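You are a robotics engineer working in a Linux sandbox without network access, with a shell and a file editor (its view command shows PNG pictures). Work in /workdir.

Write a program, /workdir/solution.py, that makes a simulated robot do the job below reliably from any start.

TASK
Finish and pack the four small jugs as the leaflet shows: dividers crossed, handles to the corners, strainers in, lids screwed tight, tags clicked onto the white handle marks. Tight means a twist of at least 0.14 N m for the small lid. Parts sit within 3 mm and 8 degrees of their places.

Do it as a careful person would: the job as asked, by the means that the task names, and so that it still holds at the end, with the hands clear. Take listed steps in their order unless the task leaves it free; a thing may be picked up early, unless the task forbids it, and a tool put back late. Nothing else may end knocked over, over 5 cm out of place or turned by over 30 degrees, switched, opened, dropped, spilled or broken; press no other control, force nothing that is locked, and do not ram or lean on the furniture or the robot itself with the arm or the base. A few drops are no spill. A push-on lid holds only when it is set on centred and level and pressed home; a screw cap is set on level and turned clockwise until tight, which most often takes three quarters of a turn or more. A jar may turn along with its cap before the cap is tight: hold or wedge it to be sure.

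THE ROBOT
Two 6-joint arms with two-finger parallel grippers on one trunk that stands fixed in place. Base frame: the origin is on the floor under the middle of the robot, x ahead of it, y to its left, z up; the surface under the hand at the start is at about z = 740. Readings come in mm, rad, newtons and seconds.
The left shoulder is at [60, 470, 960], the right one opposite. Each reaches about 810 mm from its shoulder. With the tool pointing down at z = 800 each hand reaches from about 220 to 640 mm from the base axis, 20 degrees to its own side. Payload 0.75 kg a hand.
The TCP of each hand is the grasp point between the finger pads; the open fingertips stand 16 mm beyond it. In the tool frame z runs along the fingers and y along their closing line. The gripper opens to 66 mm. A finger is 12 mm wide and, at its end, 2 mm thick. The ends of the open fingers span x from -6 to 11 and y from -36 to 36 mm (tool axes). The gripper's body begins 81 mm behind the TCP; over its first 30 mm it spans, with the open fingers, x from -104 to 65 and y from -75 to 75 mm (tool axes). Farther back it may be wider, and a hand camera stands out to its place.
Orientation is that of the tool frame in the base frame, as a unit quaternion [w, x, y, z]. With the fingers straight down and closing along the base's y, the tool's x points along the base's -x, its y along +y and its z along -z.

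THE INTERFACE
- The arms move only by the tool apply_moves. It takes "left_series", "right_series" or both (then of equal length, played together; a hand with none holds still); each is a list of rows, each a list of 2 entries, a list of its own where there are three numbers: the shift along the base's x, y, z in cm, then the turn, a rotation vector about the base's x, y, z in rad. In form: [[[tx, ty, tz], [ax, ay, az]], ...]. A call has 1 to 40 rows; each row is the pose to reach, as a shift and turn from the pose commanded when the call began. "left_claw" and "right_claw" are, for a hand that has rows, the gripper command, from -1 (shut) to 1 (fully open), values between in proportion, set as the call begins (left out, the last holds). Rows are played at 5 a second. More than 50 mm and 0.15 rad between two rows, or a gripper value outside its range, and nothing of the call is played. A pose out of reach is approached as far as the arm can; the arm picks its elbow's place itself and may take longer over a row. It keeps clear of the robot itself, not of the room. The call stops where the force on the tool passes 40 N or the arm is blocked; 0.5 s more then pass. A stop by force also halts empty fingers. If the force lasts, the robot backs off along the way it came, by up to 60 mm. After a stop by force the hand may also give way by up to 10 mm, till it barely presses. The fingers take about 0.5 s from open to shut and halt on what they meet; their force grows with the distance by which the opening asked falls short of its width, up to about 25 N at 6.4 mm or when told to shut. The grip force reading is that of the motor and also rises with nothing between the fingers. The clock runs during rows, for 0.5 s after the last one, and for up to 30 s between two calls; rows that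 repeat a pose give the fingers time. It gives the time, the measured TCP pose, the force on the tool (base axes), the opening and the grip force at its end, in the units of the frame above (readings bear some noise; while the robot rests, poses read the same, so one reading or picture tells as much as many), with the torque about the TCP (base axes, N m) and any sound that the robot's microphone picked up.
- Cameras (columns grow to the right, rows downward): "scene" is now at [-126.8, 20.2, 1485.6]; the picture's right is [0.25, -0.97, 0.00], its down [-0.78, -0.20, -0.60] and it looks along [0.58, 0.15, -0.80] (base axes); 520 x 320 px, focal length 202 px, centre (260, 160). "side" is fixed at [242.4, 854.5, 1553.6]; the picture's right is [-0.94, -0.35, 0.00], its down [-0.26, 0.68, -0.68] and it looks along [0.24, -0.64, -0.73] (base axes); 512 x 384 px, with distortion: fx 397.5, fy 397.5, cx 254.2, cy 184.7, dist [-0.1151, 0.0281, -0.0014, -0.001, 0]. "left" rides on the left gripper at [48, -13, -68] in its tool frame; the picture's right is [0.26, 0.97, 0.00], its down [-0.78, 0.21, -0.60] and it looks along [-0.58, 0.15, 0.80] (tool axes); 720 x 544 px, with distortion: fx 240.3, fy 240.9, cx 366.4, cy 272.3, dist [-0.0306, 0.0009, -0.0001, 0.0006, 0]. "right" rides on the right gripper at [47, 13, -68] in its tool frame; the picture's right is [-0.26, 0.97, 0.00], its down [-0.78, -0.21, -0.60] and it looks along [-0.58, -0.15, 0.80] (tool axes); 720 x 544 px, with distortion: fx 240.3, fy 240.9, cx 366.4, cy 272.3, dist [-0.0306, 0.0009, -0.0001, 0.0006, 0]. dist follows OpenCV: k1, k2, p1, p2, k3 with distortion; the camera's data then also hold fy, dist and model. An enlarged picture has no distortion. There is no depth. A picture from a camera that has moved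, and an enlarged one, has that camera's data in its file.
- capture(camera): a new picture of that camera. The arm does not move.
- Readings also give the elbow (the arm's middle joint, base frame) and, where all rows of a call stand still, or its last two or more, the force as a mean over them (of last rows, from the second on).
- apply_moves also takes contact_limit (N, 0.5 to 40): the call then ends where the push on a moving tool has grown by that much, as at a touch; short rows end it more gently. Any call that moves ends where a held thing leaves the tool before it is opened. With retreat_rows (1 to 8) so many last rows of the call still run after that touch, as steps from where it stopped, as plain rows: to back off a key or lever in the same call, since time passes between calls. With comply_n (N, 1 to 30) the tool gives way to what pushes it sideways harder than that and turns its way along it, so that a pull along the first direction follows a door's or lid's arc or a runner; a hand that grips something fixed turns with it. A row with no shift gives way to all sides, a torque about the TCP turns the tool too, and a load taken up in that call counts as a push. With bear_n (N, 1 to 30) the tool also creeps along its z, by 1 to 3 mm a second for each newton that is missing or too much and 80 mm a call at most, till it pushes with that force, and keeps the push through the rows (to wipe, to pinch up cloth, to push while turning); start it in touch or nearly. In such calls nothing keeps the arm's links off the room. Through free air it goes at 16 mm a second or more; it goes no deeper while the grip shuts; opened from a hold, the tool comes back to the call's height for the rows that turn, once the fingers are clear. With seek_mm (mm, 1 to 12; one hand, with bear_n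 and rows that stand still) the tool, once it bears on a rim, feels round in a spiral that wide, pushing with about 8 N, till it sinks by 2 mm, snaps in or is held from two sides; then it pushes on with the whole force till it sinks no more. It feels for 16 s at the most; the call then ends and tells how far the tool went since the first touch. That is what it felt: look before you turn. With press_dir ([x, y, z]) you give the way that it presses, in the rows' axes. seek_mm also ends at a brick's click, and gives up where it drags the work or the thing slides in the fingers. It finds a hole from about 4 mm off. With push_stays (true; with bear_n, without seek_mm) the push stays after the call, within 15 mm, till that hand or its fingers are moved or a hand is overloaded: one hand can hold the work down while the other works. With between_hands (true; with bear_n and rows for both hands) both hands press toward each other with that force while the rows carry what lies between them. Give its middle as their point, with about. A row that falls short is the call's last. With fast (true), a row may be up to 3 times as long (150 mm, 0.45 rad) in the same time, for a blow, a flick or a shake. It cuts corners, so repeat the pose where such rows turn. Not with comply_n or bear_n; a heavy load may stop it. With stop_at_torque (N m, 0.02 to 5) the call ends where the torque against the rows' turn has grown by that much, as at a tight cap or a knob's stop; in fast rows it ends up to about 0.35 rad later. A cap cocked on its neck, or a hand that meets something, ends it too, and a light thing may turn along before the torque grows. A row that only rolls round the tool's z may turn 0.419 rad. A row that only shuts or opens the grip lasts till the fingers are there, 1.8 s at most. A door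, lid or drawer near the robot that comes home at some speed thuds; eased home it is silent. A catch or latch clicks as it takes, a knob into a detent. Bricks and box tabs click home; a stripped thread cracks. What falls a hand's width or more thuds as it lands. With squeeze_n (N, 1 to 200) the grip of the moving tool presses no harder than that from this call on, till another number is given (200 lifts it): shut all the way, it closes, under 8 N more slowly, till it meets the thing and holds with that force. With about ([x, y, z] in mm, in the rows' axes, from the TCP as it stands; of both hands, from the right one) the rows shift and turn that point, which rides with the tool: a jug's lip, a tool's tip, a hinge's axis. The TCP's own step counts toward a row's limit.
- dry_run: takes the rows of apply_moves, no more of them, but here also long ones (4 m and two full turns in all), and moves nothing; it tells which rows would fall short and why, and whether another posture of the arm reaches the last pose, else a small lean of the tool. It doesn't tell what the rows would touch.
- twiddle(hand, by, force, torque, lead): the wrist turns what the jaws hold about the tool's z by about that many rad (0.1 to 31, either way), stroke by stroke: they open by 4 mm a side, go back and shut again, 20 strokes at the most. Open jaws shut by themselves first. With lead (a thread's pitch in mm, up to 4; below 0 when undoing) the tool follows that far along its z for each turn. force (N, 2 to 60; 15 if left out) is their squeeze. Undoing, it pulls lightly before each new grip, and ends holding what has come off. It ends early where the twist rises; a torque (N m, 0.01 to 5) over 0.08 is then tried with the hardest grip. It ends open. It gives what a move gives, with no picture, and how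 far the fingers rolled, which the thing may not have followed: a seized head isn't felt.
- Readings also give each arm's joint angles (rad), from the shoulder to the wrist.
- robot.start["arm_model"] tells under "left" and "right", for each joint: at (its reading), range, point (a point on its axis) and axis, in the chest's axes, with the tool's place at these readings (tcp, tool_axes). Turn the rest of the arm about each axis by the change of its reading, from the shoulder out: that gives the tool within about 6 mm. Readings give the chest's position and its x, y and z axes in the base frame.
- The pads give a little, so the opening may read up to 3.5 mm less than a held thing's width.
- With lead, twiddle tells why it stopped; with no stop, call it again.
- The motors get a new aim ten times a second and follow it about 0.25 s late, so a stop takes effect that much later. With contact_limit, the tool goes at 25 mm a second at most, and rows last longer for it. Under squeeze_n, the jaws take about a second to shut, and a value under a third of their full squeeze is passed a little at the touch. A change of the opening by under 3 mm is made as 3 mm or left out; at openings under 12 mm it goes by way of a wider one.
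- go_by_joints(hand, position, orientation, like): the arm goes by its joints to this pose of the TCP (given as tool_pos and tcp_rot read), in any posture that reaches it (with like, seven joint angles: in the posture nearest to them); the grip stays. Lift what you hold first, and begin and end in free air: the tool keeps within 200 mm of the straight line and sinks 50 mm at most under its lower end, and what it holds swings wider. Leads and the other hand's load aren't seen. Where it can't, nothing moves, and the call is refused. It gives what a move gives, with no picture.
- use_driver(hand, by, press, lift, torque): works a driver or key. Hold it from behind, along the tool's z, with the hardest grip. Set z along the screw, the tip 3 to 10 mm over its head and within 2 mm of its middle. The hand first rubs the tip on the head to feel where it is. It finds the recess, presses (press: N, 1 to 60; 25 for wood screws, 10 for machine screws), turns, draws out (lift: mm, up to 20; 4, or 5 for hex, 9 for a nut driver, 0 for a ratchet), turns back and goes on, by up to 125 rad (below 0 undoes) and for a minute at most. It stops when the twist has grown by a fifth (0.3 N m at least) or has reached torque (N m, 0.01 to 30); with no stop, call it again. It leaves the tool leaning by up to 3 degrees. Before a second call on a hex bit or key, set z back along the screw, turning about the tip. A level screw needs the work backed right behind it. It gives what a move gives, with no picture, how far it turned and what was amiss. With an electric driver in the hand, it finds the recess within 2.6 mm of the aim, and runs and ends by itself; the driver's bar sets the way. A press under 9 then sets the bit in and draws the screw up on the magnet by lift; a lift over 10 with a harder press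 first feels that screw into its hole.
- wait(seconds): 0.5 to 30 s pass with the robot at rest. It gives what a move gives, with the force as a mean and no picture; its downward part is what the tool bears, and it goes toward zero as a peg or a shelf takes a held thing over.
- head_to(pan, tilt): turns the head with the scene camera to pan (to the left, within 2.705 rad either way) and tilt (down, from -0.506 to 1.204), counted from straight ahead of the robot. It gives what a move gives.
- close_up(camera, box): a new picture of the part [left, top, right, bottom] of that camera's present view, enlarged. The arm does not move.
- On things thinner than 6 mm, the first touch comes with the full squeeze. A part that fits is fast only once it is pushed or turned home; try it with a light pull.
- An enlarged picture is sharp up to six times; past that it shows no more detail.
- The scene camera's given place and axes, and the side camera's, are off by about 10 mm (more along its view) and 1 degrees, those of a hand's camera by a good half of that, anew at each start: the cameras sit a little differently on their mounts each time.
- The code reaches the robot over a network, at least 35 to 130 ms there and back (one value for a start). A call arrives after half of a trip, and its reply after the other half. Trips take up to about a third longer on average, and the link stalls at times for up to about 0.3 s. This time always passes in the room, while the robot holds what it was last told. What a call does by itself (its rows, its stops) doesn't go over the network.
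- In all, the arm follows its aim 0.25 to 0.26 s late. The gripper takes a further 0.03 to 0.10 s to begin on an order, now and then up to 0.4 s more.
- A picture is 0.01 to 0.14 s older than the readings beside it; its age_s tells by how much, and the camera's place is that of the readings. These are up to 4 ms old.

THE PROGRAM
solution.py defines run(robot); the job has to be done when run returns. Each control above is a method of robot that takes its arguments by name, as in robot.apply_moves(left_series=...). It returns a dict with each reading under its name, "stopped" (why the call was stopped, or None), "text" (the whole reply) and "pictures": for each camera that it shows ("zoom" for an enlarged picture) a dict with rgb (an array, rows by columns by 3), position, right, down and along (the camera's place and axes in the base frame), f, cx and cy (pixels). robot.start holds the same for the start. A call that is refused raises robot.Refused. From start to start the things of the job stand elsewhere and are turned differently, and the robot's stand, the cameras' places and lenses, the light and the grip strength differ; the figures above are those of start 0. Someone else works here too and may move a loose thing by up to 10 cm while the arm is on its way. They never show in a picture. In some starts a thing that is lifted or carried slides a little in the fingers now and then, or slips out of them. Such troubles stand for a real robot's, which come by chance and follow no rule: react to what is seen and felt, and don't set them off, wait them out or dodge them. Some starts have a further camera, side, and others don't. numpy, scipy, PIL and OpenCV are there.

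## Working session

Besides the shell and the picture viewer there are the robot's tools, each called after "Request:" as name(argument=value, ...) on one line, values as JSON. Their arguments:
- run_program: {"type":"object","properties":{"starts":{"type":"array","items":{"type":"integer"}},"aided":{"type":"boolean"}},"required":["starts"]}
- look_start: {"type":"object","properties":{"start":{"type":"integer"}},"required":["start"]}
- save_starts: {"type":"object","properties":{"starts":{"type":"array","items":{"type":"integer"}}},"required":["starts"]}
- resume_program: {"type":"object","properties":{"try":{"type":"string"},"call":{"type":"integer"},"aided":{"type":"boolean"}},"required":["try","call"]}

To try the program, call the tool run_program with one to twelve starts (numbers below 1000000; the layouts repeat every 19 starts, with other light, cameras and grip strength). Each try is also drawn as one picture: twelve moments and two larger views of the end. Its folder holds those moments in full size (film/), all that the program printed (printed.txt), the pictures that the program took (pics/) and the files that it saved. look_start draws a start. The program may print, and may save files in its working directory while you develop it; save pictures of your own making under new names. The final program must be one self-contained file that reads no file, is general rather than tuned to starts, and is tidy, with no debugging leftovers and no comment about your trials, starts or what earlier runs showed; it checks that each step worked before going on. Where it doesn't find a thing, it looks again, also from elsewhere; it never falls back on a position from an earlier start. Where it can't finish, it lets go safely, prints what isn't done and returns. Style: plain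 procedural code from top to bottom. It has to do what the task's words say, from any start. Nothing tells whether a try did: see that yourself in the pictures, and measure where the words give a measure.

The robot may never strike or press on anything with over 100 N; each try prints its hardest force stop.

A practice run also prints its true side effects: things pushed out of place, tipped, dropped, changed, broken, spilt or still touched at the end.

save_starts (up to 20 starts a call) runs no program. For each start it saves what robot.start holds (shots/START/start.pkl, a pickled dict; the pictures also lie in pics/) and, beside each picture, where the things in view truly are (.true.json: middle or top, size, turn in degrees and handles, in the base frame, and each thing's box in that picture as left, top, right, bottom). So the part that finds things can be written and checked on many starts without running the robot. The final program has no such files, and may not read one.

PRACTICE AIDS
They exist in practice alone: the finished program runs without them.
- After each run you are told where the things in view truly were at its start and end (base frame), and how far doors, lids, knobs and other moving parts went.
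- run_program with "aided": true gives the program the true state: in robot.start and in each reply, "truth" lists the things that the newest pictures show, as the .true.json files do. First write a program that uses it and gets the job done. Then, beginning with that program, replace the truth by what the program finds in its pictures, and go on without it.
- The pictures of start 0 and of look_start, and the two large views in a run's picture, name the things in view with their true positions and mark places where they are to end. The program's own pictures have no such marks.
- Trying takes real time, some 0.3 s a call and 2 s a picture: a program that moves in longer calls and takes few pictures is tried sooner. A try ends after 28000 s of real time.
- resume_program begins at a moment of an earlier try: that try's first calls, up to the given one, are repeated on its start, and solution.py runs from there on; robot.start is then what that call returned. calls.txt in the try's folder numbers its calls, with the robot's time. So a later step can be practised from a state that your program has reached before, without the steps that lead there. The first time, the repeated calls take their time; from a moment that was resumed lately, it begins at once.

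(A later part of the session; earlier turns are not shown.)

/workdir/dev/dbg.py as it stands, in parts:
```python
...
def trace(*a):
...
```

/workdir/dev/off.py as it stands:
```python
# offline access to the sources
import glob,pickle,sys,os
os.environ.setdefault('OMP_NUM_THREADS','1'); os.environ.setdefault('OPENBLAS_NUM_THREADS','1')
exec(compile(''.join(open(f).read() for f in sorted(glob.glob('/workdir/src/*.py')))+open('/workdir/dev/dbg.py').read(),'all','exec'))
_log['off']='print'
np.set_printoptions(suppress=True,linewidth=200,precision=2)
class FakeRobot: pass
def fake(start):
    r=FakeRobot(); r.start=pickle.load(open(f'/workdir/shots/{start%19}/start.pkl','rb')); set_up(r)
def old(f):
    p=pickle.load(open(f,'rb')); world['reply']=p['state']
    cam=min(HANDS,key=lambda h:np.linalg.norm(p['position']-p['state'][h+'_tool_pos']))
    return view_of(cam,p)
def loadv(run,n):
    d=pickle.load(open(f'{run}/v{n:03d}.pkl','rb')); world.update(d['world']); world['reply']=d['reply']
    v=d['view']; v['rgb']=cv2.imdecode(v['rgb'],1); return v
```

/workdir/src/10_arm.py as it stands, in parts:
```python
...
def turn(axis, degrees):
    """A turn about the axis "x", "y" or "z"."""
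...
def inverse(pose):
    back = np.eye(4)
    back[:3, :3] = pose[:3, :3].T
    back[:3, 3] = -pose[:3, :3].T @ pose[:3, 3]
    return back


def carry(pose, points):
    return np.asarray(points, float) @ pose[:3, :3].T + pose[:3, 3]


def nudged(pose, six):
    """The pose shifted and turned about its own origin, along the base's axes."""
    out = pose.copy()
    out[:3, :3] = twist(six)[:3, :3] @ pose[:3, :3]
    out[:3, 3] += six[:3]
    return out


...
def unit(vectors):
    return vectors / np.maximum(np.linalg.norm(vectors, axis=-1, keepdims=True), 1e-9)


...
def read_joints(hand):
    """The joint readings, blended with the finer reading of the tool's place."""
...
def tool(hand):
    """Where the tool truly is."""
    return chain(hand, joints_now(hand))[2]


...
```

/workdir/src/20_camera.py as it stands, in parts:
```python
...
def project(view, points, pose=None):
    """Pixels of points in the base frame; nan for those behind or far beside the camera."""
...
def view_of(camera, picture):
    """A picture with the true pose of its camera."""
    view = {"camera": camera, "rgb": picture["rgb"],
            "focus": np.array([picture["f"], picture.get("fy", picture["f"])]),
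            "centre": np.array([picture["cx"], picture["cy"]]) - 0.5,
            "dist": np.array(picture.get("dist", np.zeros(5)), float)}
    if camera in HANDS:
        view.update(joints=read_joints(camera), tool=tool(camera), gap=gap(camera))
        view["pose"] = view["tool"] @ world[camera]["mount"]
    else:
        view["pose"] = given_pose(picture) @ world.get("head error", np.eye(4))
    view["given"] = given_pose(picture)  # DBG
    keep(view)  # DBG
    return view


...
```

```bash
cd /workdir
cat > src/30_edges.py <<'E'


# ---------------------------------------------------------------- fitting outlines to pictures

# For each kind of edge, the ways in which the colour inside may differ from that outside.
BRIGHTER, YELLOWER, GREYER = (0.58, 0.58, 0.58), (0.15, 0.65, -0.75), (-0.75, 0.45, 0.48)
DARKER, REDDER, BLUER = (-0.58, -0.58, -0.58), (0.8, -0.45, -0.4), (-0.1, -0.6, 0.8)
EDGE_KINDS = {"dark": (DARKER, DARKER), "bright": (BRIGHTER, BRIGHTER), "card": (YELLOWER, YELLOWER),
              "card top": (BRIGHTER, YELLOWER), "grey": (GREYER, GREYER), "grey top": (BRIGHTER, GREYER),
              "pink": ((0.8, 0.4, 0.45), BLUER), "red": (REDDER, REDDER), "any": (BRIGHTER, DARKER)}


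def edge(points, along, outward, kind):
    """Rows of an outline: point, direction, the way out of the thing, and the two colour steps."""
    points = np.atleast_2d(points)
    return np.column_stack([np.broadcast_to(part, points.shape)
                            for part in (points, along, outward, *EDGE_KINDS[kind])])


def segment(start, end, outward, kind, spacing):
    start, end = np.array(start, float), np.array(end, float)
    count = max(1, int(round(np.linalg.norm(end - start) / spacing)))
    return edge(start + np.outer((np.arange(count) + 0.5) / count, end - start), unit(end - start), outward, kind)


def radial(degrees):
    angles = np.radians(np.atleast_1d(degrees))
    return np.column_stack([np.cos(angles), np.sin(angles), 0 * angles])


def circle(radius, z, degrees, kind, outward=(1, 0)):
    """Points of a level circle; outward is given as its radial and upward part."""
    out = radial(degrees)
    return edge(radius * out + z * UP, np.cross(UP, out), outward[0] * out + outward[1] * UP, kind)


def flanks(profile, eye, kind, spacing):
    """The two side outlines of a turned shape, given as (z, radius) pairs."""
    profile = np.array(profile, float)
    z = np.arange(profile[0, 0] + spacing / 2, profile[-1, 0], spacing)
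    radius = np.interp(z, *profile.T)
    slope = (np.interp(z + 1, *profile.T) - np.interp(z - 1, *profile.T)) / 2
    cosine = (radius + slope * (eye[2] - z)) / max(np.hypot(*eye[:2]), 1e-3)
    shown = np.abs(cosine) < 0.97
    z, radius, slope = z[shown, None], radius[shown, None], slope[shown, None]
    rows = []
    for side in (1, -1):
        out = radial(np.degrees(np.arctan2(eye[1], eye[0]) + side * np.arccos(cosine[shown])))
        points, normal = radius * out + z * UP, out - slope * UP
        rows.append(edge(points, unit(np.cross(normal, points - eye)), normal, kind))
    return np.concatenate(rows)


def moved(pose, rows):
    return np.column_stack([carry(pose, rows[:, :3]), rows[:, 3:6] @ pose[:3, :3].T,
                            rows[:, 6:9] @ pose[:3, :3].T, rows[:, 9:]])


def blocked(solids, eye, points):
    """Which lines of sight meet a solid: a box (low corner, high corner) or a drum (radius, low z, high z)."""
    way = points - eye
    way = np.where(np.abs(way) < 1e-6, 1e-6, way)
    end = 1 - 1.0 / np.linalg.norm(way, axis=1)
    hit = np.zeros(len(points), bool)
    for solid in solids:
        if len(solid) == 2:
            crossings = (np.array(solid)[:, None] - eye) / way
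            enter, leave = crossings.min(0).max(1), crossings.max(0).min(1)
        else:
            levels = (np.array(solid[1:])[:, None] - eye[2]) / way[:, 2]
            square, half = (way[:, :2] ** 2).sum(1), way[:, :2] @ eye[:2]
            root = np.sqrt(np.maximum(half ** 2 - square * (eye[:2] @ eye[:2] - solid[0] ** 2), 0))
            enter = np.maximum(levels.min(0), (-half - root) / square)
            leave = np.minimum(levels.max(0), (-half + root) / square)
        hit |= np.maximum(enter, 0) < np.minimum(leave, end) - 1e-6
    return hit


def pose_in(view, thing):
    """Where a thing was when the picture was taken; a held thing rides with its hand."""
    for hand in HANDS:
        if world[hand]["held"] is thing:
            return view["tools"][hand] @ thing["grasp"]
    return thing["pose"]


def in_sight(view, thing, pose, points):
    """Which points of a thing are in the picture, and hidden neither by things nor by the fingers."""
    eye = view["pose"][:3, 3]
    pixels = project(view, points)
    shown = ((pixels > 4) & (pixels < np.array(view["rgb"].shape[1::-1]) - 5)).all(1)
    others = [(other["kind"], pose_in(view, other)) for other in world["things"] if other is not thing]
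    for kind, place in others + [(thing["kind"], pose)]:
        back = inverse(place)
        shown &= ~blocked(SOLIDS[kind], carry(back, eye), carry(back, points))
    for hand in HANDS if thing["kind"] != "fingers" else ():
        back = inverse(view["tools"][hand])
        shown &= ~blocked(hand_solids(view["gaps"][hand], hand != view["camera"]), carry(back, eye), carry(back, points))
    return shown


def drawn(view, thing, pose):
    """The part of a thing's outline that shows in a view, in the thing's own frame."""
    eye = carry(inverse(pose), view["pose"][:3, 3])
    rows = finger_outline(view["gaps"][view["camera"]]) if thing["kind"] == "fingers" else OUTLINES[thing["kind"]](eye)
    return rows[in_sight(view, thing, pose, carry(pose, rows[:, :3]))]


def in_picture(view, rows):
    """Pixels of an outline, and the directions in the picture that lead out of the thing."""
    pixels = project(view, rows[:, :3])
    along = unit(project(view, rows[:, :3] + 0.2 * rows[:, 3:6]) - pixels)
    across = along[:, ::-1] * [1, -1]
    outward = project(view, rows[:, :3] + 0.2 * rows[:, 6:9]) - pixels
    return pixels, across * np.where((across * outward).sum(1, keepdims=True) < 0, -1, 1)


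def colour_slopes(view, blur):
    """How the colours change to the right and downward, relative to the brightness around."""
    if ("slopes", blur) not in view:
        rgb = view["rgb"].astype(np.float32)
        level = cv2.GaussianBlur(rgb.mean(2), (0, 0), 6 + 2 * blur)[..., None] + 40
        rgb = cv2.GaussianBlur(rgb, (0, 0), blur)
        view["slopes", blur] = [cv2.Sobel(rgb, -1, dx, 1 - dx) * ((0.6 + blur) / 4) / level for dx in (1, 0)]
    return view["slopes", blur]


def edge_strength(view, pixels, across, rows, blur):
    """For pixels (outline point, trial, 2), the size of a colour step of the right kind and direction."""
    where = np.nan_to_num(pixels, nan=-9).astype(np.float32)
    right, down = (cv2.remap(slope, where, None, cv2.INTER_LINEAR) for slope in colour_slopes(view, blur))
    x, y = across[..., :1].astype(np.float32), across[..., 1:].astype(np.float32)
    step, sideways = -(right * x + down * y), right * y - down * x
    size = np.sqrt((step ** 2).sum(-1))
    kind = (step @ rows[:, 9:].reshape(-1, 2, 3).transpose(0, 2, 1).astype(np.float32)).max(-1)
    straight = size ** 2 / (size ** 2 + (sideways ** 2).sum(-1) + 1e-5)
    return size, np.clip(5 * (kind / (size + 1e-4) - 0.1), 0, 1) * straight ** 2


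def nearest_edges(view, rows, reach):
    """For each outline point, how far out (pixels) the best fitting edge lies, and how sure that is."""
    pixels, across = in_picture(view, rows)
    offsets = np.arange(-np.ceil(reach) - 1, np.ceil(reach) + 1.1, 0.5)
    size, fitting = edge_strength(view, pixels[:, None] + offsets[:, None] * across[:, None], across[:, None], rows, 0.8)
    peak = (size[:, 2:-2] >= size[:, 1:-3]) & (size[:, 2:-2] > size[:, 3:-1])
    sure = (fitting * np.clip((size - 0.02) / (size + 0.05), 0, 1))[:, 2:-2] * peak
    best = (sure * np.exp(-(offsets[2:-2] / reach) ** 2)).argmax(1)
    each = np.arange(len(rows))
    before, at, after = (size[each, best + k] for k in (0, 2, 4))
    finer = np.clip(0.5 * (before - after) / np.minimum(before - 2 * at + after, -1e-6), -0.5, 0.5)
    return pixels, across, offsets[best + 2] + finer, sure[each, best]


def fit(views, thing, spread, reach=4.0):
    """Fits a thing's pose to the edges in the views.

    spread: how unsure its shift (mm) and turn (degrees) are; reach: how far to look for edges (mm).
    Gives the nudge, its information matrix and the share of the outline that was found.
    """
    prior = np.diag(np.array(spread, float) ** -2)
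    nudge = np.zeros(6)
    for share in (1, 1, 0.7, 0.5, 0.35, 0.25, 0.2, 0.2):
        matches = []
        for view in views:
            pose = nudged(pose_in(view, thing), nudge)
            rows = drawn(view, thing, pose)
            if len(rows) > 3:
                scale = view["focus"][0] / np.median(np.linalg.norm(carry(pose, rows[:, :3]) - view["pose"][:3, 3], axis=1))
                near = max(reach * share * scale, 1.5, 0.6 * scale)
                pixels, across, offset, sure = nearest_edges(view, moved(pose, rows), near)
                steps = [project(view, carry(nudged(pose, 0.1 * one), rows[:, :3])) for one in np.eye(6)]
                slope = np.nan_to_num(np.column_stack([((step - pixels) * across).sum(1) / 0.1 for step in steps]))
                matches.append(np.column_stack([slope, offset, sure, np.full((len(rows), 2), (near, max(0.5, 0.25 * scale)))]))
        if not matches:
            return np.zeros(6), 0 * prior, 0.0
        slope, (offset, sure, near, noise) = np.concatenate(matches)[:, :6], np.concatenate(matches)[:, 6:].T
        change = np.zeros(6)
        for narrowing in (1, 0.6, 0.4, 0.4):
            weight = 0.3 * sure / noise ** 2 / (1 + ((offset - slope @ change) / (narrowing * near)) ** 2) ** 2
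            information = slope.T * weight @ slope
            change = np.linalg.solve(information + prior, slope.T @ (weight * offset) - prior @ nudge)
        nudge += change
    found = (sure > 0.15) & (np.abs(offset - slope @ change) < 0.7 * near)
    trace("fit", thing["kind"], [v.get("n") for v in views], nudge, "sd", np.sqrt(np.diag(np.linalg.inv(information + prior))), "found %d/%d" % (found.sum(), len(found)))  # DBG
    return nudge, information, found.sum() / max(len(found), 15)


def scores(view, thing, pose, shifts, blur):
    """How well the outline fits when the pose is shifted by each of the shifts."""
    rows = moved(pose, drawn(view, thing, pose))
    if len(rows) < 8:
        return np.zeros(len(shifts))
    rows = rows[::len(rows) // 100 + 1]
    across = in_picture(view, rows)[1]
    size, fitting = edge_strength(view, project(view, rows[:, None, :3] + shifts), across[:, None], rows, blur)
    return (fitting * size / (size + 0.12)).sum(0) / max(len(rows), 20)


def search(views, thing, reach, yaws=(0,), step=1.5):
    """The nudge within reach (mm) and the given turns that fits a thing's outline best, and its score."""
    grid = np.arange(-np.ceil(reach / step), np.ceil(reach / step) + 1) * step
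    shifts = np.array([(x, y, 0) for x in grid for y in grid if np.hypot(x, y) <= reach + step / 2])
    best = (np.zeros(6), -1.0)
    for yaw in yaws:
        total = 0
        for view in views:
            pose = pose_in(view, thing) @ turn("z", yaw)
            scale = view["focus"][0] / np.linalg.norm(pose[:3, 3] - view["pose"][:3, 3])
            total = total + scores(view, thing, pose, shifts, max(0.8, round(0.4 * step * scale)))
        total = total / len(views) * (1 - 0.1 * (shifts ** 2).sum(1) / reach ** 2)
        if total.max() > best[1]:
            best = (np.r_[shifts[total.argmax()], 0, 0, yaw], total.max())
    trace("search", thing["kind"], best[0], float(best[1]))  # DBG
    return best
E
python3 - <<'E'
import re
s=open('/workdir/src/20_camera.py').read()
s=s.replace('''    if camera in HANDS:
        view.update(joints=read_joints(camera), tool=tool(camera), gap=gap(camera))
        view["pose"] = view["tool"] @ world[camera]["mount"]
''','''    view["tools"] = {hand: tool(hand) for hand in HANDS}
    view["gaps"] = {hand: gap(hand) for hand in HANDS}
    if camera in HANDS:
        view["joints"] = read_joints(camera)
        view["pose"] = view["tools"][camera] @ world[camera]["mount"]
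''')
open('/workdir/src/20_camera.py','w').write(s)
E
cat > dev/fing.py <<'E'
exec(open('dev/off.py').read())
from scipy.optimize import least_squares
# silhouette points of the fingers in enlarged pictures
V=[]
for st in (10,11,12,13):
    fake(st)
    for h in HANDS:
        V.append([old(f'runs/007_start{st}/{h}_{c}z.pkl') for c in (1,0.2,-0.6,-1)]); V[-1].append(world[h]['mount'].copy())
print([v['gaps'][v['camera']] for v in V[0][:4]],[v['gaps'][v['camera']] for v in V[1][:4]])
for k in (0,2,4,6):
  vs=V[k]; out=[]
  for v in vs[:3]:
    r=cv2.GaussianBlur(v['rgb'][...,0],(0,0),0.8); m=(r<0.5*(np.median(r[:100])+40)).astype(np.uint8)
    m=cv2.morphologyEx(m,cv2.MORPH_OPEN,np.ones((3,3)))
    cs=sorted(cv2.findContours(m,cv2.RETR_EXTERNAL,cv2.CHAIN_APPROX_NONE)[0],key=cv2.contourArea)[-2:]
    for c in sorted(cs,key=lambda c:c[:,0,0].mean()): print(k,v['gaps']['left'],[tuple(map(int,p)) for p in cv2.approxPolyDP(c,1.8,True)[:,0] if p[1]<470][:9])
  break
print(V[0][0]['focus'],V[0][0]['centre'])
E
python3 dev/fing.py
```

```text
[66.1, 39.9, 12.9, 0.0] [66.1, 39.9, 12.9, 0.0]
0 66.1 [(22, 0), (0, 0), (2, 56), (9, 55), (11, 59), (6, 64), (4, 76), (11, 80), (11, 98)]
0 66.1 [(719, 129), (704, 149), (700, 170), (695, 176), (697, 181), (694, 182), (688, 204), (681, 211), (680, 219)]
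0 39.9 [(0, 0), (0, 11), (2, 12), (0, 13), (0, 26), (2, 27), (0, 32), (8, 31), (9, 38)]
0 39.9 [(719, 136), (707, 148), (705, 157), (702, 158), (705, 166), (696, 184), (696, 192), (688, 198), (689, 207)]
0 12.9 [(0, 0), (0, 11), (3, 12), (0, 17), (0, 31), (3, 29), (9, 36), (7, 49), (11, 53)]
0 12.9 [(719, 142), (709, 150), (700, 181), (695, 185), (696, 192), (692, 201), (683, 211), (675, 234), (668, 240)]
[712.3 712.3] [361.1 281. ]
```

```bash
cd /workdir; cat > dev/shape.py <<'E'
from scipy.optimize import least_squares
def overlay(view,rowsets,f=None,scale=1,reach=None):
    im=cv2.resize(view['rgb'],None,fx=scale,fy=scale,interpolation=cv2.INTER_CUBIC)
    for rows in rowsets:
        if len(rows)==0: continue
        for p in project(view,rows[:,:3]):
            if np.isfinite(p).all(): cv2.circle(im,tuple(int(v) for v in ((p+0.5)*scale-0.5)*16),16,(0,255,0),-1,cv2.LINE_AA,4)
    if f: cv2.imwrite(f,im[...,::-1])
    return im
def show(view,things=None,f=None,scale=1):
    return overlay(view,[moved(pose_in(view,t),drawn(view,t,pose_in(view,t))) for t in (things or world['things'])],f,scale)
def tile(ims,cols,f='/tmp/m.png',sc=1):
    H=max(i.shape[0] for i in ims);W=max(i.shape[1] for i in ims); M=np.zeros((H*((len(ims)+cols-1)//cols),W*cols,3),np.uint8)
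    for k,i in enumerate(ims): M[k//cols*H:k//cols*H+i.shape[0],k%cols*W:k%cols*W+i.shape[1]]=i
    cv2.imwrite(f,cv2.resize(M,None,fx=sc,fy=sc,interpolation=cv2.INTER_AREA)[...,::-1])
def shapefit(items,x0,sd,reaches):
    """items: list of (view, fn(x)->rows in base frame with constant count, visible fn(rows))"""
    x=np.array(x0,float); sd=np.array(sd,float)
    for reach in reaches:
        A=np.diag(sd**-2); b=-(x-x0)/sd**2; tot=[]
        for view,fn,vis,idx in items:
            rows=fn(x); ok=vis(rows,x); r=rows[ok]
            if len(r)<3: continue
            px,ac,off,sure=nearest_edges(view,r,reach); J=np.zeros((len(r),len(x)))
            for k in idx:
                d=x.copy(); d[k]+=sd[k]*1e-3; J[:,k]=((project(view,fn(d)[ok][:,:3])-px)*ac).sum(1)/(sd[k]*1e-3)
            w=sure/(1+(off/(0.5*reach))**2)**2; A+=J.T*w@J; b+=J.T@(w*off); tot+=list(off[sure>0.2])
        x+=np.linalg.solve(A,b)
    print('n',len(tot),'mad px',1.48*np.median(np.abs(tot))); return x,np.sqrt(np.diag(np.linalg.inv(A)))
E
cat > dev/fing.py <<'E'
exec(open('dev/off.py').read()); exec(open('dev/shape.py').read())
V=[];M=[]
for st in (10,11,12,13):
    fake(st)
    for h in HANDS:
        V.append([old(f'runs/007_start{st}/{h}_{c}z.pkl') for c in (1,0.2,-0.6)]); M.append(world[h]['mount'].copy())
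def model(s,g):
    t,a1,b1,a3,b3,y0=s; rows=[]
    for side in(1,-1):
        m=np.array([1,side,1]); y=g/2+y0
        for st,d,L,out in (((6,y+t,16),(a1,b1,-1),25,(0.3,1,0.3)),((-6,y,16),(a3,b3,-1),25,(-1,-1,0)),((6,y,16),(-1,0,0),12,(0,-1,1))):
            k=np.linspace(1,L-1,12)[:,None]; rows.append(edge((np.array(st)+k*np.array(d))*m,unit(np.array(d,float))*m,np.array(out)*m,'dark'))
    return np.concatenate(rows)
v=V[0][0]; v['pose']=M[0]
pts=np.array([(98.6,158.6),(107,161),(106,219),(551,260),(543,259),(519,307)]); P=np.array([(6,-34.3,16),(6,-33,16),(-6,-33,16),(6,34.3,16),(6,33,16),(-6,33,16)])
r=least_squares(lambda x:np.r_[(project(v,P,nudged(M[0],x))-pts).ravel(),x/[6,6,6,1,1,2]],np.zeros(6)); print(r.x,r.fun)
s0=np.array([1.3,0.15,0.45,-0.1,0.05,0])
items=[]; x0=[s0]
for k,vs in enumerate(V):
    # coarse search of the mount
    best=(0,None)
    for v in vs: v['pose']=M[k]
    sh=np.array([(x,y,z) for x in np.arange(-12,12,.5) for y in np.arange(-14,14,.5) for z in np.arange(-12,12,1.)]); tot=0
    for v in vs[:2]:
        rows=model(s0,v['gaps']['left']).reshape(6,12,15)[:,:6:2].reshape(-1,15)
        tot=tot+np.concatenate([(lambda q:(q[1]*q[0]/(q[0]+.1)).sum(0))(edge_strength(v,project(v,rows[:,None,:3]-s),in_picture(v,rows)[1][:,None],rows,3)) for s in np.array_split(sh,4)])
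    x0.append(np.r_[sh[tot.argmax()],0,0,0]); 
    for v in vs:
        v['pose']=np.eye(4)
        items.append((v,(lambda x,k=k,v=v:moved(inverse(nudged(M[k],x[6+6*k:12+6*k])),model(x[:6],v['gaps']['left']))),(lambda r,x,v=v:((project(v,r[:,:3])>5)&(project(v,r[:,:3])<[714,538])).all(1)),list(range(6))+list(range(6+6*k,12+6*k))))
x0=np.concatenate(x0)
x,sd=shapefit(items,x0,[1,.2,.2,.2,.2,.5]+[6,6,6,1,1,2]*8,[30,30,20,20,15,10,10,6,6,4,3,3])
print(x.reshape(-1,6)); print(sd.reshape(-1,6)[:3]); print(x[:6].round(3).tolist(),x.reshape(-1,6)[1:].mean(0))
tile([overlay(items[i][0],[items[i][1](x)]) for i in (0,2,15,16)],2,sc=0.8)
E
python3 dev/fing.py
```

```text
[20.84  5.74 -1.94  1.08 -5.54  0.92] [-0.37 -1.98  0.57 -2.28  1.09  5.03  1.33 -1.58  1.4  -2.36 -4.28  3.69  3.47  0.96 -0.32  1.08 -5.54  0.46]
n 1052 mad px 0.5119666340947151
[[-3.14  0.09  0.73 -0.34  0.1  -0.02]
 [11.04  2.9  -6.85 -0.05 -0.49  0.09]
 [-0.43  1.08  0.94  0.15  0.1   0.19]
 [ 3.36 -0.81 -7.43 -0.33 -0.5   0.48]
 [-6.75 -1.99 -1.36  0.18 -0.74  0.55]
 [-8.54  4.38 -8.57 -0.07  0.64  0.07]
 [-6.98 -1.29  3.36  0.58 -0.24  0.36]
 [-6.37  3.04 -0.52 -0.01  0.23 -0.41]
 [-3.53 -0.59 -0.25  0.47 -0.39 -0.11]]
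[[0.15 0.01 0.02 0.01 0.   0.02]
 [0.56 0.28 0.42 0.11 0.39 0.11]
 [0.59 0.63 0.41 0.28 0.44 0.21]]
[-3.143, 0.088, 0.725, -0.341, 0.096, -0.015] [-2.28  0.84 -2.59  0.11 -0.17  0.15]
```

View /tmp/m.png

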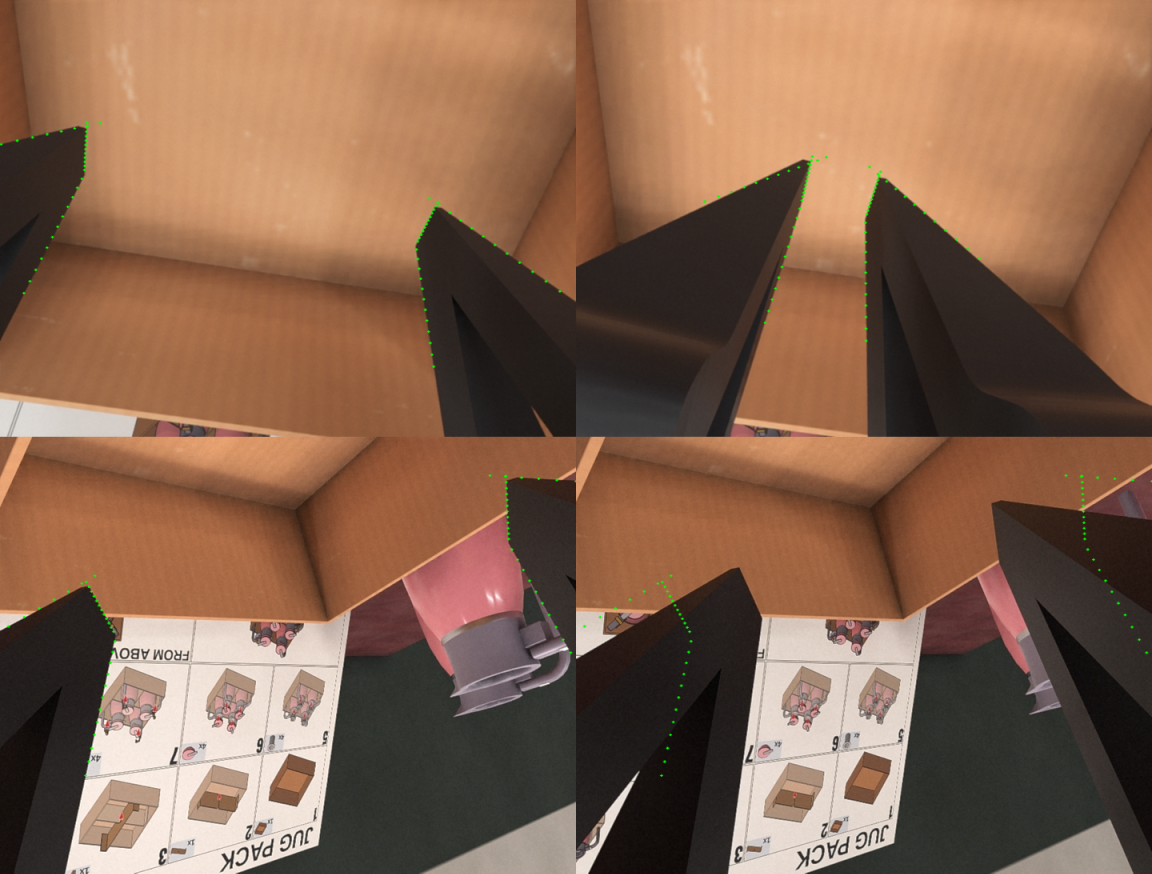

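```bash
cd /workdir && ls && ls dev src runs && cat src/10_arm.py
```

```text
dev
mont.py
pics
runs
shots
solution.py
src
start0
tr.py
dev:
a1.py
dbg.py
e1.py
fing.py
fr.py
fr2.py
kin.py
kin2.py
lib0.py
off.py
sfm.py
shape.py
t1.py
u.py

runs:
002_start0
003_start0
004_start0
005_start3
005_start6
005_start8
006_start10
006_start5
007_start10
007_start11
007_start12
007_start13

src:
10_arm.py
20_camera.py
30_edges.py
"""Packs four small jugs into their display carton as the leaflet shows.

Lengths are in mm, poses are 4 x 4 matrices in the base frame, and angles are in
degrees except for joint angles, which are in rad.
"""
import itertools

import cv2
import numpy as np
from scipy.spatial.transform import Rotation

TABLE = 740.0
HANDS = ("left", "right")
UP = np.array([0.0, 0.0, 1.0])

# Everything that is known at present: the robot, its last reply, the arms and the things.
world = {}


class Trouble(Exception):
    """A step did not work."""


# ---------------------------------------------------------------- poses

def shift(x=0.0, y=0.0, z=0.0):
    pose = np.eye(4)
    pose[:3, 3] = x, y, z
    return pose


def turn(axis, degrees):
    """A turn about the axis "x", "y" or "z"."""
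    i, j = {"x": (1, 2), "y": (2, 0), "z": (0, 1)}[axis]
    c, s = np.cos(np.radians(degrees)), np.sin(np.radians(degrees))
    pose = np.eye(4)
    pose[i, i], pose[i, j], pose[j, i], pose[j, j] = c, -s, s, c
    return pose


def twist(six):
    """The pose of a shift (mm) and a rotation vector (degrees)."""
    pose = shift(*six[:3])
    pose[:3, :3] = cv2.Rodrigues(np.radians(np.asarray(six[3:], float)))[0]
    return pose


def untwist(pose):
    return np.r_[pose[:3, 3], np.degrees(Rotation.from_matrix(pose[:3, :3]).as_rotvec())]


def inverse(pose):
    back = np.eye(4)
    back[:3, :3] = pose[:3, :3].T
    back[:3, 3] = -pose[:3, :3].T @ pose[:3, 3]
    return back


def carry(pose, points):
    return np.asarray(points, float) @ pose[:3, :3].T + pose[:3, 3]


def nudged(pose, six):
    """The pose shifted and turned about its own origin, along the base's axes."""
    out = pose.copy()
    out[:3, :3] = twist(six)[:3, :3] @ pose[:3, :3]
    out[:3, 3] += six[:3]
    return out


def between(start, end):
    """The nudge that takes one pose to another."""
    angle = Rotation.from_matrix(end[:3, :3] @ start[:3, :3].T).as_rotvec()
    return np.r_[end[:3, 3] - start[:3, 3], np.degrees(angle)]


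def standing(x, y, z, yaw):
    return shift(x, y, z) @ turn("z", yaw)


def yaw_of(pose):
    return np.degrees(np.arctan2(pose[1, 0], pose[0, 0]))


def tilt_of(pose):
    return np.degrees(np.arccos(min(1.0, abs(pose[2, 2]))))


def wrapped(degrees, period=360.0):
    return (degrees + period / 2) % period - period / 2


def unit(vectors):
    return vectors / np.maximum(np.linalg.norm(vectors, axis=-1, keepdims=True), 1e-9)


def pointing(point, yaw, lean=0.0, toward=0.0):
    """A tool pose: fingers down, turned by yaw, then leaning toward a compass heading."""
    return (shift(*point) @ turn("z", toward) @ turn("y", -lean) @ turn("z", yaw - toward)
            @ turn("y", 180))


# ---------------------------------------------------------------- kinematics

UPPER_ARM = np.array([59.6, 0.0, 300.0])
FOREARM, HAND_LENGTH = 300.0, 199.7
JOINT_SIGNS = {"left": np.array([-1, 1, 1, -1, 1, -1]), "right": np.ones(6)}
JOINT_LOW = np.radians([-170, -100, 27, -170, 12, -170])
JOINT_HIGH = np.radians([170, 67, 170, 170, 122, 170])


def chain(hand, joints):
    """A point on each joint's axis, the axes, and the tool's pose."""
    links = (None, None, UPPER_ARM, (0, 0, FOREARM), None, None)
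    frame = shift(*world[hand]["shoulder"])
    points, axes = [], []
    for axis, link, angle in zip("zyyzyz", links, np.degrees(joints)):
        if link is not None:
            frame = frame @ shift(*link)
        frame = frame @ turn(axis, angle)
        points.append(frame[:3, 3])
        axes.append(frame[:3, "xyz".index(axis)])
    return np.array(points), np.array(axes), frame @ shift(z=HAND_LENGTH)


def jacobian(hand, joints, point):
    """Shift of a point that rides on the tool, and the tool's turn (rad), for each joint."""
    points, axes, _ = chain(hand, joints)
    return np.r_[np.cross(axes, point - points).T, axes.T]


def joints_for(hand, pose):
    """The joint angles of a tool pose; out of reach, the arm is stretched toward it."""
    wrist = pose[:3, 3] - HAND_LENGTH * pose[:3, 2] - world[hand]["shoulder"]
    upper, crank = np.linalg.norm(UPPER_ARM), np.arctan2(UPPER_ARM[0], UPPER_ARM[2])
    cosine = (wrist @ wrist - upper ** 2 - FOREARM ** 2) / (2 * upper * FOREARM)
    bend = np.arccos(np.clip(cosine, -1, 1))
    heading = np.arctan2(wrist[1], wrist[0])
    lift = (np.arctan2(np.hypot(*wrist[:2]), wrist[2])
            - np.arctan2(FOREARM * np.sin(bend), upper + FOREARM * np.cos(bend)))
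    rest = (turn("z", np.degrees(heading)) @ turn("y", np.degrees(lift + bend))).T @ pose
    return np.array([heading, lift - crank, bend + crank, np.arctan2(rest[1, 2], rest[0, 2]),
                     np.arccos(np.clip(rest[2, 2], -1, 1)), np.arctan2(rest[2, 1], -rest[2, 0])])


def leeway(hand, pose):
    """How far (degrees) the tightest joint is from its limit; below zero, out of reach."""
    joints = joints_for(hand, pose)
    return np.degrees(min((joints - JOINT_LOW).min(), (JOINT_HIGH - joints).min()))


def bearing(hand, point):
    away = np.asarray(point[:2]) - world[hand]["shoulder"][:2]
    return np.degrees(np.arctan2(away[1], away[0]))


def read_pose(hand):
    reply = world["reply"]
    pose = shift(*reply[hand + "_tool_pos"])
    pose[:3, :3] = Rotation.from_quat(np.roll(reply[hand + "_tcp_rot"], -1)).as_matrix()
    return pose


def read_joints(hand):
    """The joint readings, blended with the finer reading of the tool's place."""
    joints = np.array(world["reply"][hand + "_joint angles"])[[0, 1, 3, 4, 5, 6]] * JOINT_SIGNS[hand]
    pose = chain(hand, joints)[2]
    miss = between(pose, read_pose(hand))
    weight = np.array([4, 4, 4, 800, 800, 800])
    slope = jacobian(hand, joints, pose[:3, 3]) * weight[:, None]
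    pull = slope.T @ (np.r_[miss[:3], np.radians(miss[3:])] * weight)
    return joints + np.linalg.solve(slope.T @ slope + 1e6 * np.eye(6), pull)


def joints_now(hand):
    return read_joints(hand) + world[hand]["zero"]


def tool(hand):
    """Where the tool truly is."""
    return chain(hand, joints_now(hand))[2]


def gap(hand):
    return world["reply"][hand + "_finger_gap"]


def set_up(robot):
    world.clear()
    world.update(robot=robot, reply=robot.start, things=[])
    for hand in HANDS:
        shoulder = np.add(robot.start["arm_model"][hand]["point"][1], robot.start["chest position"])
        world[hand] = {"shoulder": np.round(shoulder), "zero": np.zeros(6), "bias": np.zeros(6),
                       "way": np.zeros(6), "held": None, "aim": read_pose(hand)}
        world[hand]["mount"] = inverse(read_pose(hand)) @ given_pose(robot.start["pictures"][hand])


# ---------------------------------------------------------------- motion

def lag(hand, joints, way):
    """How far weight and friction leave each joint off its command, moving that way."""
    points, axes, pose = chain(hand, joints)
    out = np.cross(axes[1], UP)
    masses = 0.56 * points[2] + 0.27 * points[2] + 0.57 * points[3] + 0.6 * carry(pose, (-15, 0, -90))
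    load = 9.81e-3 * (masses - 2.0 * points[1]) @ out
    middle = np.array([0, 0.18 * load, 0.3, 0, 0.1, 0])
    half = np.array([0.1, 0.05 + 0.11 * abs(load), 0.45, 0.15, 0.25, 0.08])
    return np.radians(middle - half * way) + world[hand]["bias"]


def play(hand, aims, **options):
    """Sends commanded poses to the robot as rows."""
    arm = world[hand]
    rows = []
    for aim in aims:
        step = between(arm["aim"], aim)
        rows.append([list(step[:3] / 10), list(np.radians(step[3:]))])
    if "claw" in options:
        options[hand + "_claw"] = options.pop("claw")
    world["reply"] = world["robot"].apply_moves(**{hand + "_series": rows}, **options)
    arm["aim"] = aims[-1]
    trace("play", hand, len(rows), options)  # DBG
    if world["reply"]["stopped"]:
        arm["aim"] = read_pose(hand)
        arm["way"] = np.zeros(6)
    return world["reply"]["stopped"]


def drive(hand, aims, **options):
    """Plays commanded poses in calls of allowed rows; gives the reason if it was stopped."""
    last, rows = world[hand]["aim"], []
    for aim in aims:
        step = between(last, aim)
        count = int(max(np.linalg.norm(step[:3]) / 48, np.linalg.norm(step[3:]) / 8.3)) + 1
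        rows += [nudged(last, step * k / count) for k in range(1, count + 1)]
        last = aim
    while rows:
        turned = [np.linalg.norm(between(world[hand]["aim"], row)[3:]) > 160 for row in rows[:40]]
        count = turned.index(True) if any(turned) else len(turned)
        stopped = play(hand, rows[:count], **options)
        if stopped:
            return stopped
        rows = rows[count:]
    return None


def follow(hand, path, learn=True, **options):
    """Takes the joints along a path, with commands that make up for weight and friction."""
    arm = world[hand]
    start = last = joints_now(hand)
    aims = []
    for joints in path:
        moved = np.abs(joints - last) > np.radians(0.03)
        arm["way"] = np.where(moved, np.sign(joints - last), arm["way"])
        last = np.where(moved, joints, last)
        aims.append(chain(hand, joints - arm["zero"] - lag(hand, joints, arm["way"]))[2])
    stopped = drive(hand, aims, **options)
    if learn and not stopped:
        sure = np.abs(path[-1] - start) > np.radians(0.5)
        arm["bias"] += 0.3 * sure * np.clip(joints_now(hand) - path[-1], -0.02, 0.02)
    return stopped


def line(hand, start, end, step):
    """Joint angles along the straight way between two tool poses."""
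    way = between(start, end)
    count = int(max(np.linalg.norm(way[:3]) / step, np.linalg.norm(way[3:]) / min(7, step / 2))) + 1
    path = [joints_for(hand, nudged(start, way * k / count)) for k in range(1, count + 1)]
    if np.min(np.array(path)[:, 2]) < np.radians(18):
        raise Trouble("a place is out of the %s hand's reach" % hand)
    return path


def arc(hand, start, end):
    """Joint angles between two tool poses: the wrist goes straight, its own joints evenly."""
    first, last = joints_for(hand, start), joints_for(hand, end)
    wrists = [carry(pose, (0, 0, -HAND_LENGTH)) for pose in (start, end)]
    count = int(max(np.linalg.norm(wrists[1] - wrists[0]) / 32,
                    np.degrees(np.abs(last - first)[3:]).sum() / 7)) + 1
    path = []
    for share in np.linspace(0, 1, count + 1)[1:]:
        joints = joints_for(hand, pointing(wrists[0] + share * (wrists[1] - wrists[0]) - HAND_LENGTH * UP, 0))
        pitch = first[[1, 2, 4]].sum() + share * (last - first)[[1, 2, 4]].sum()
        joints[3:] = (first + share * (last - first))[3:]
        joints[4] = pitch - joints[1] - joints[2]
        path.append(joints)
    return path


def go(hand, *poses, step=30.0, **options):
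    """Moves the tool on straight lines through the poses."""
    path, last = [], tool(hand)
    for pose in poses:
        path += line(hand, last, pose, step)
        last = pose
    stopped = follow(hand, path + path[-1:], **options)
    if stopped:
        raise Trouble("the %s arm was stopped: %s" % (hand, stopped))


def swing(hand, pose, **options):
    """Moves the tool to a pose through free air, with any turn of the wrist."""
    path = arc(hand, tool(hand), pose)
    stopped = follow(hand, path + path[-1:], **options)
    if stopped:
        raise Trouble("the %s arm was stopped: %s" % (hand, stopped))


def settle(hand, pose, within=0.8, point=(0, 0, 0), tries=8):
    """Corrects the arm till a point of the tool is sideways within so many mm of where the pose has it."""
    arm = world[hand]
    goal = joints_for(hand, pose)
    for _ in range(tries):
        miss = carry(pose, point) - carry(tool(hand), point)
        trace("settle", hand, miss, between(tool(hand), pose)[3:])  # DBG
        if (np.hypot(*miss[:2]) < within and abs(miss[2]) < 2.5 * within
                and np.linalg.norm(between(tool(hand), pose)[3:]) < within):
            return True
        joints = joints_now(hand)
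        change = np.where(np.abs(goal - joints) > np.radians(0.05), goal - joints, 0)
        way = np.where(change != 0, np.sign(change), arm["way"])
        slack = lag(hand, joints, arm["way"]) - lag(hand, joints, way)
        arm["way"] = way
        aim = chain(hand, joints_for(hand, arm["aim"]) + 0.85 * (change + slack))[2]
        drive(hand, [aim, aim])
    return False


def grip(hand, opening, **options):
    """Sets the fingers to an opening (mm) while the arm holds still."""
    play(hand, [world[hand]["aim"]] * 4, claw=np.clip(opening / 33 - 1, -1, 1), **options)
    return gap(hand)
```

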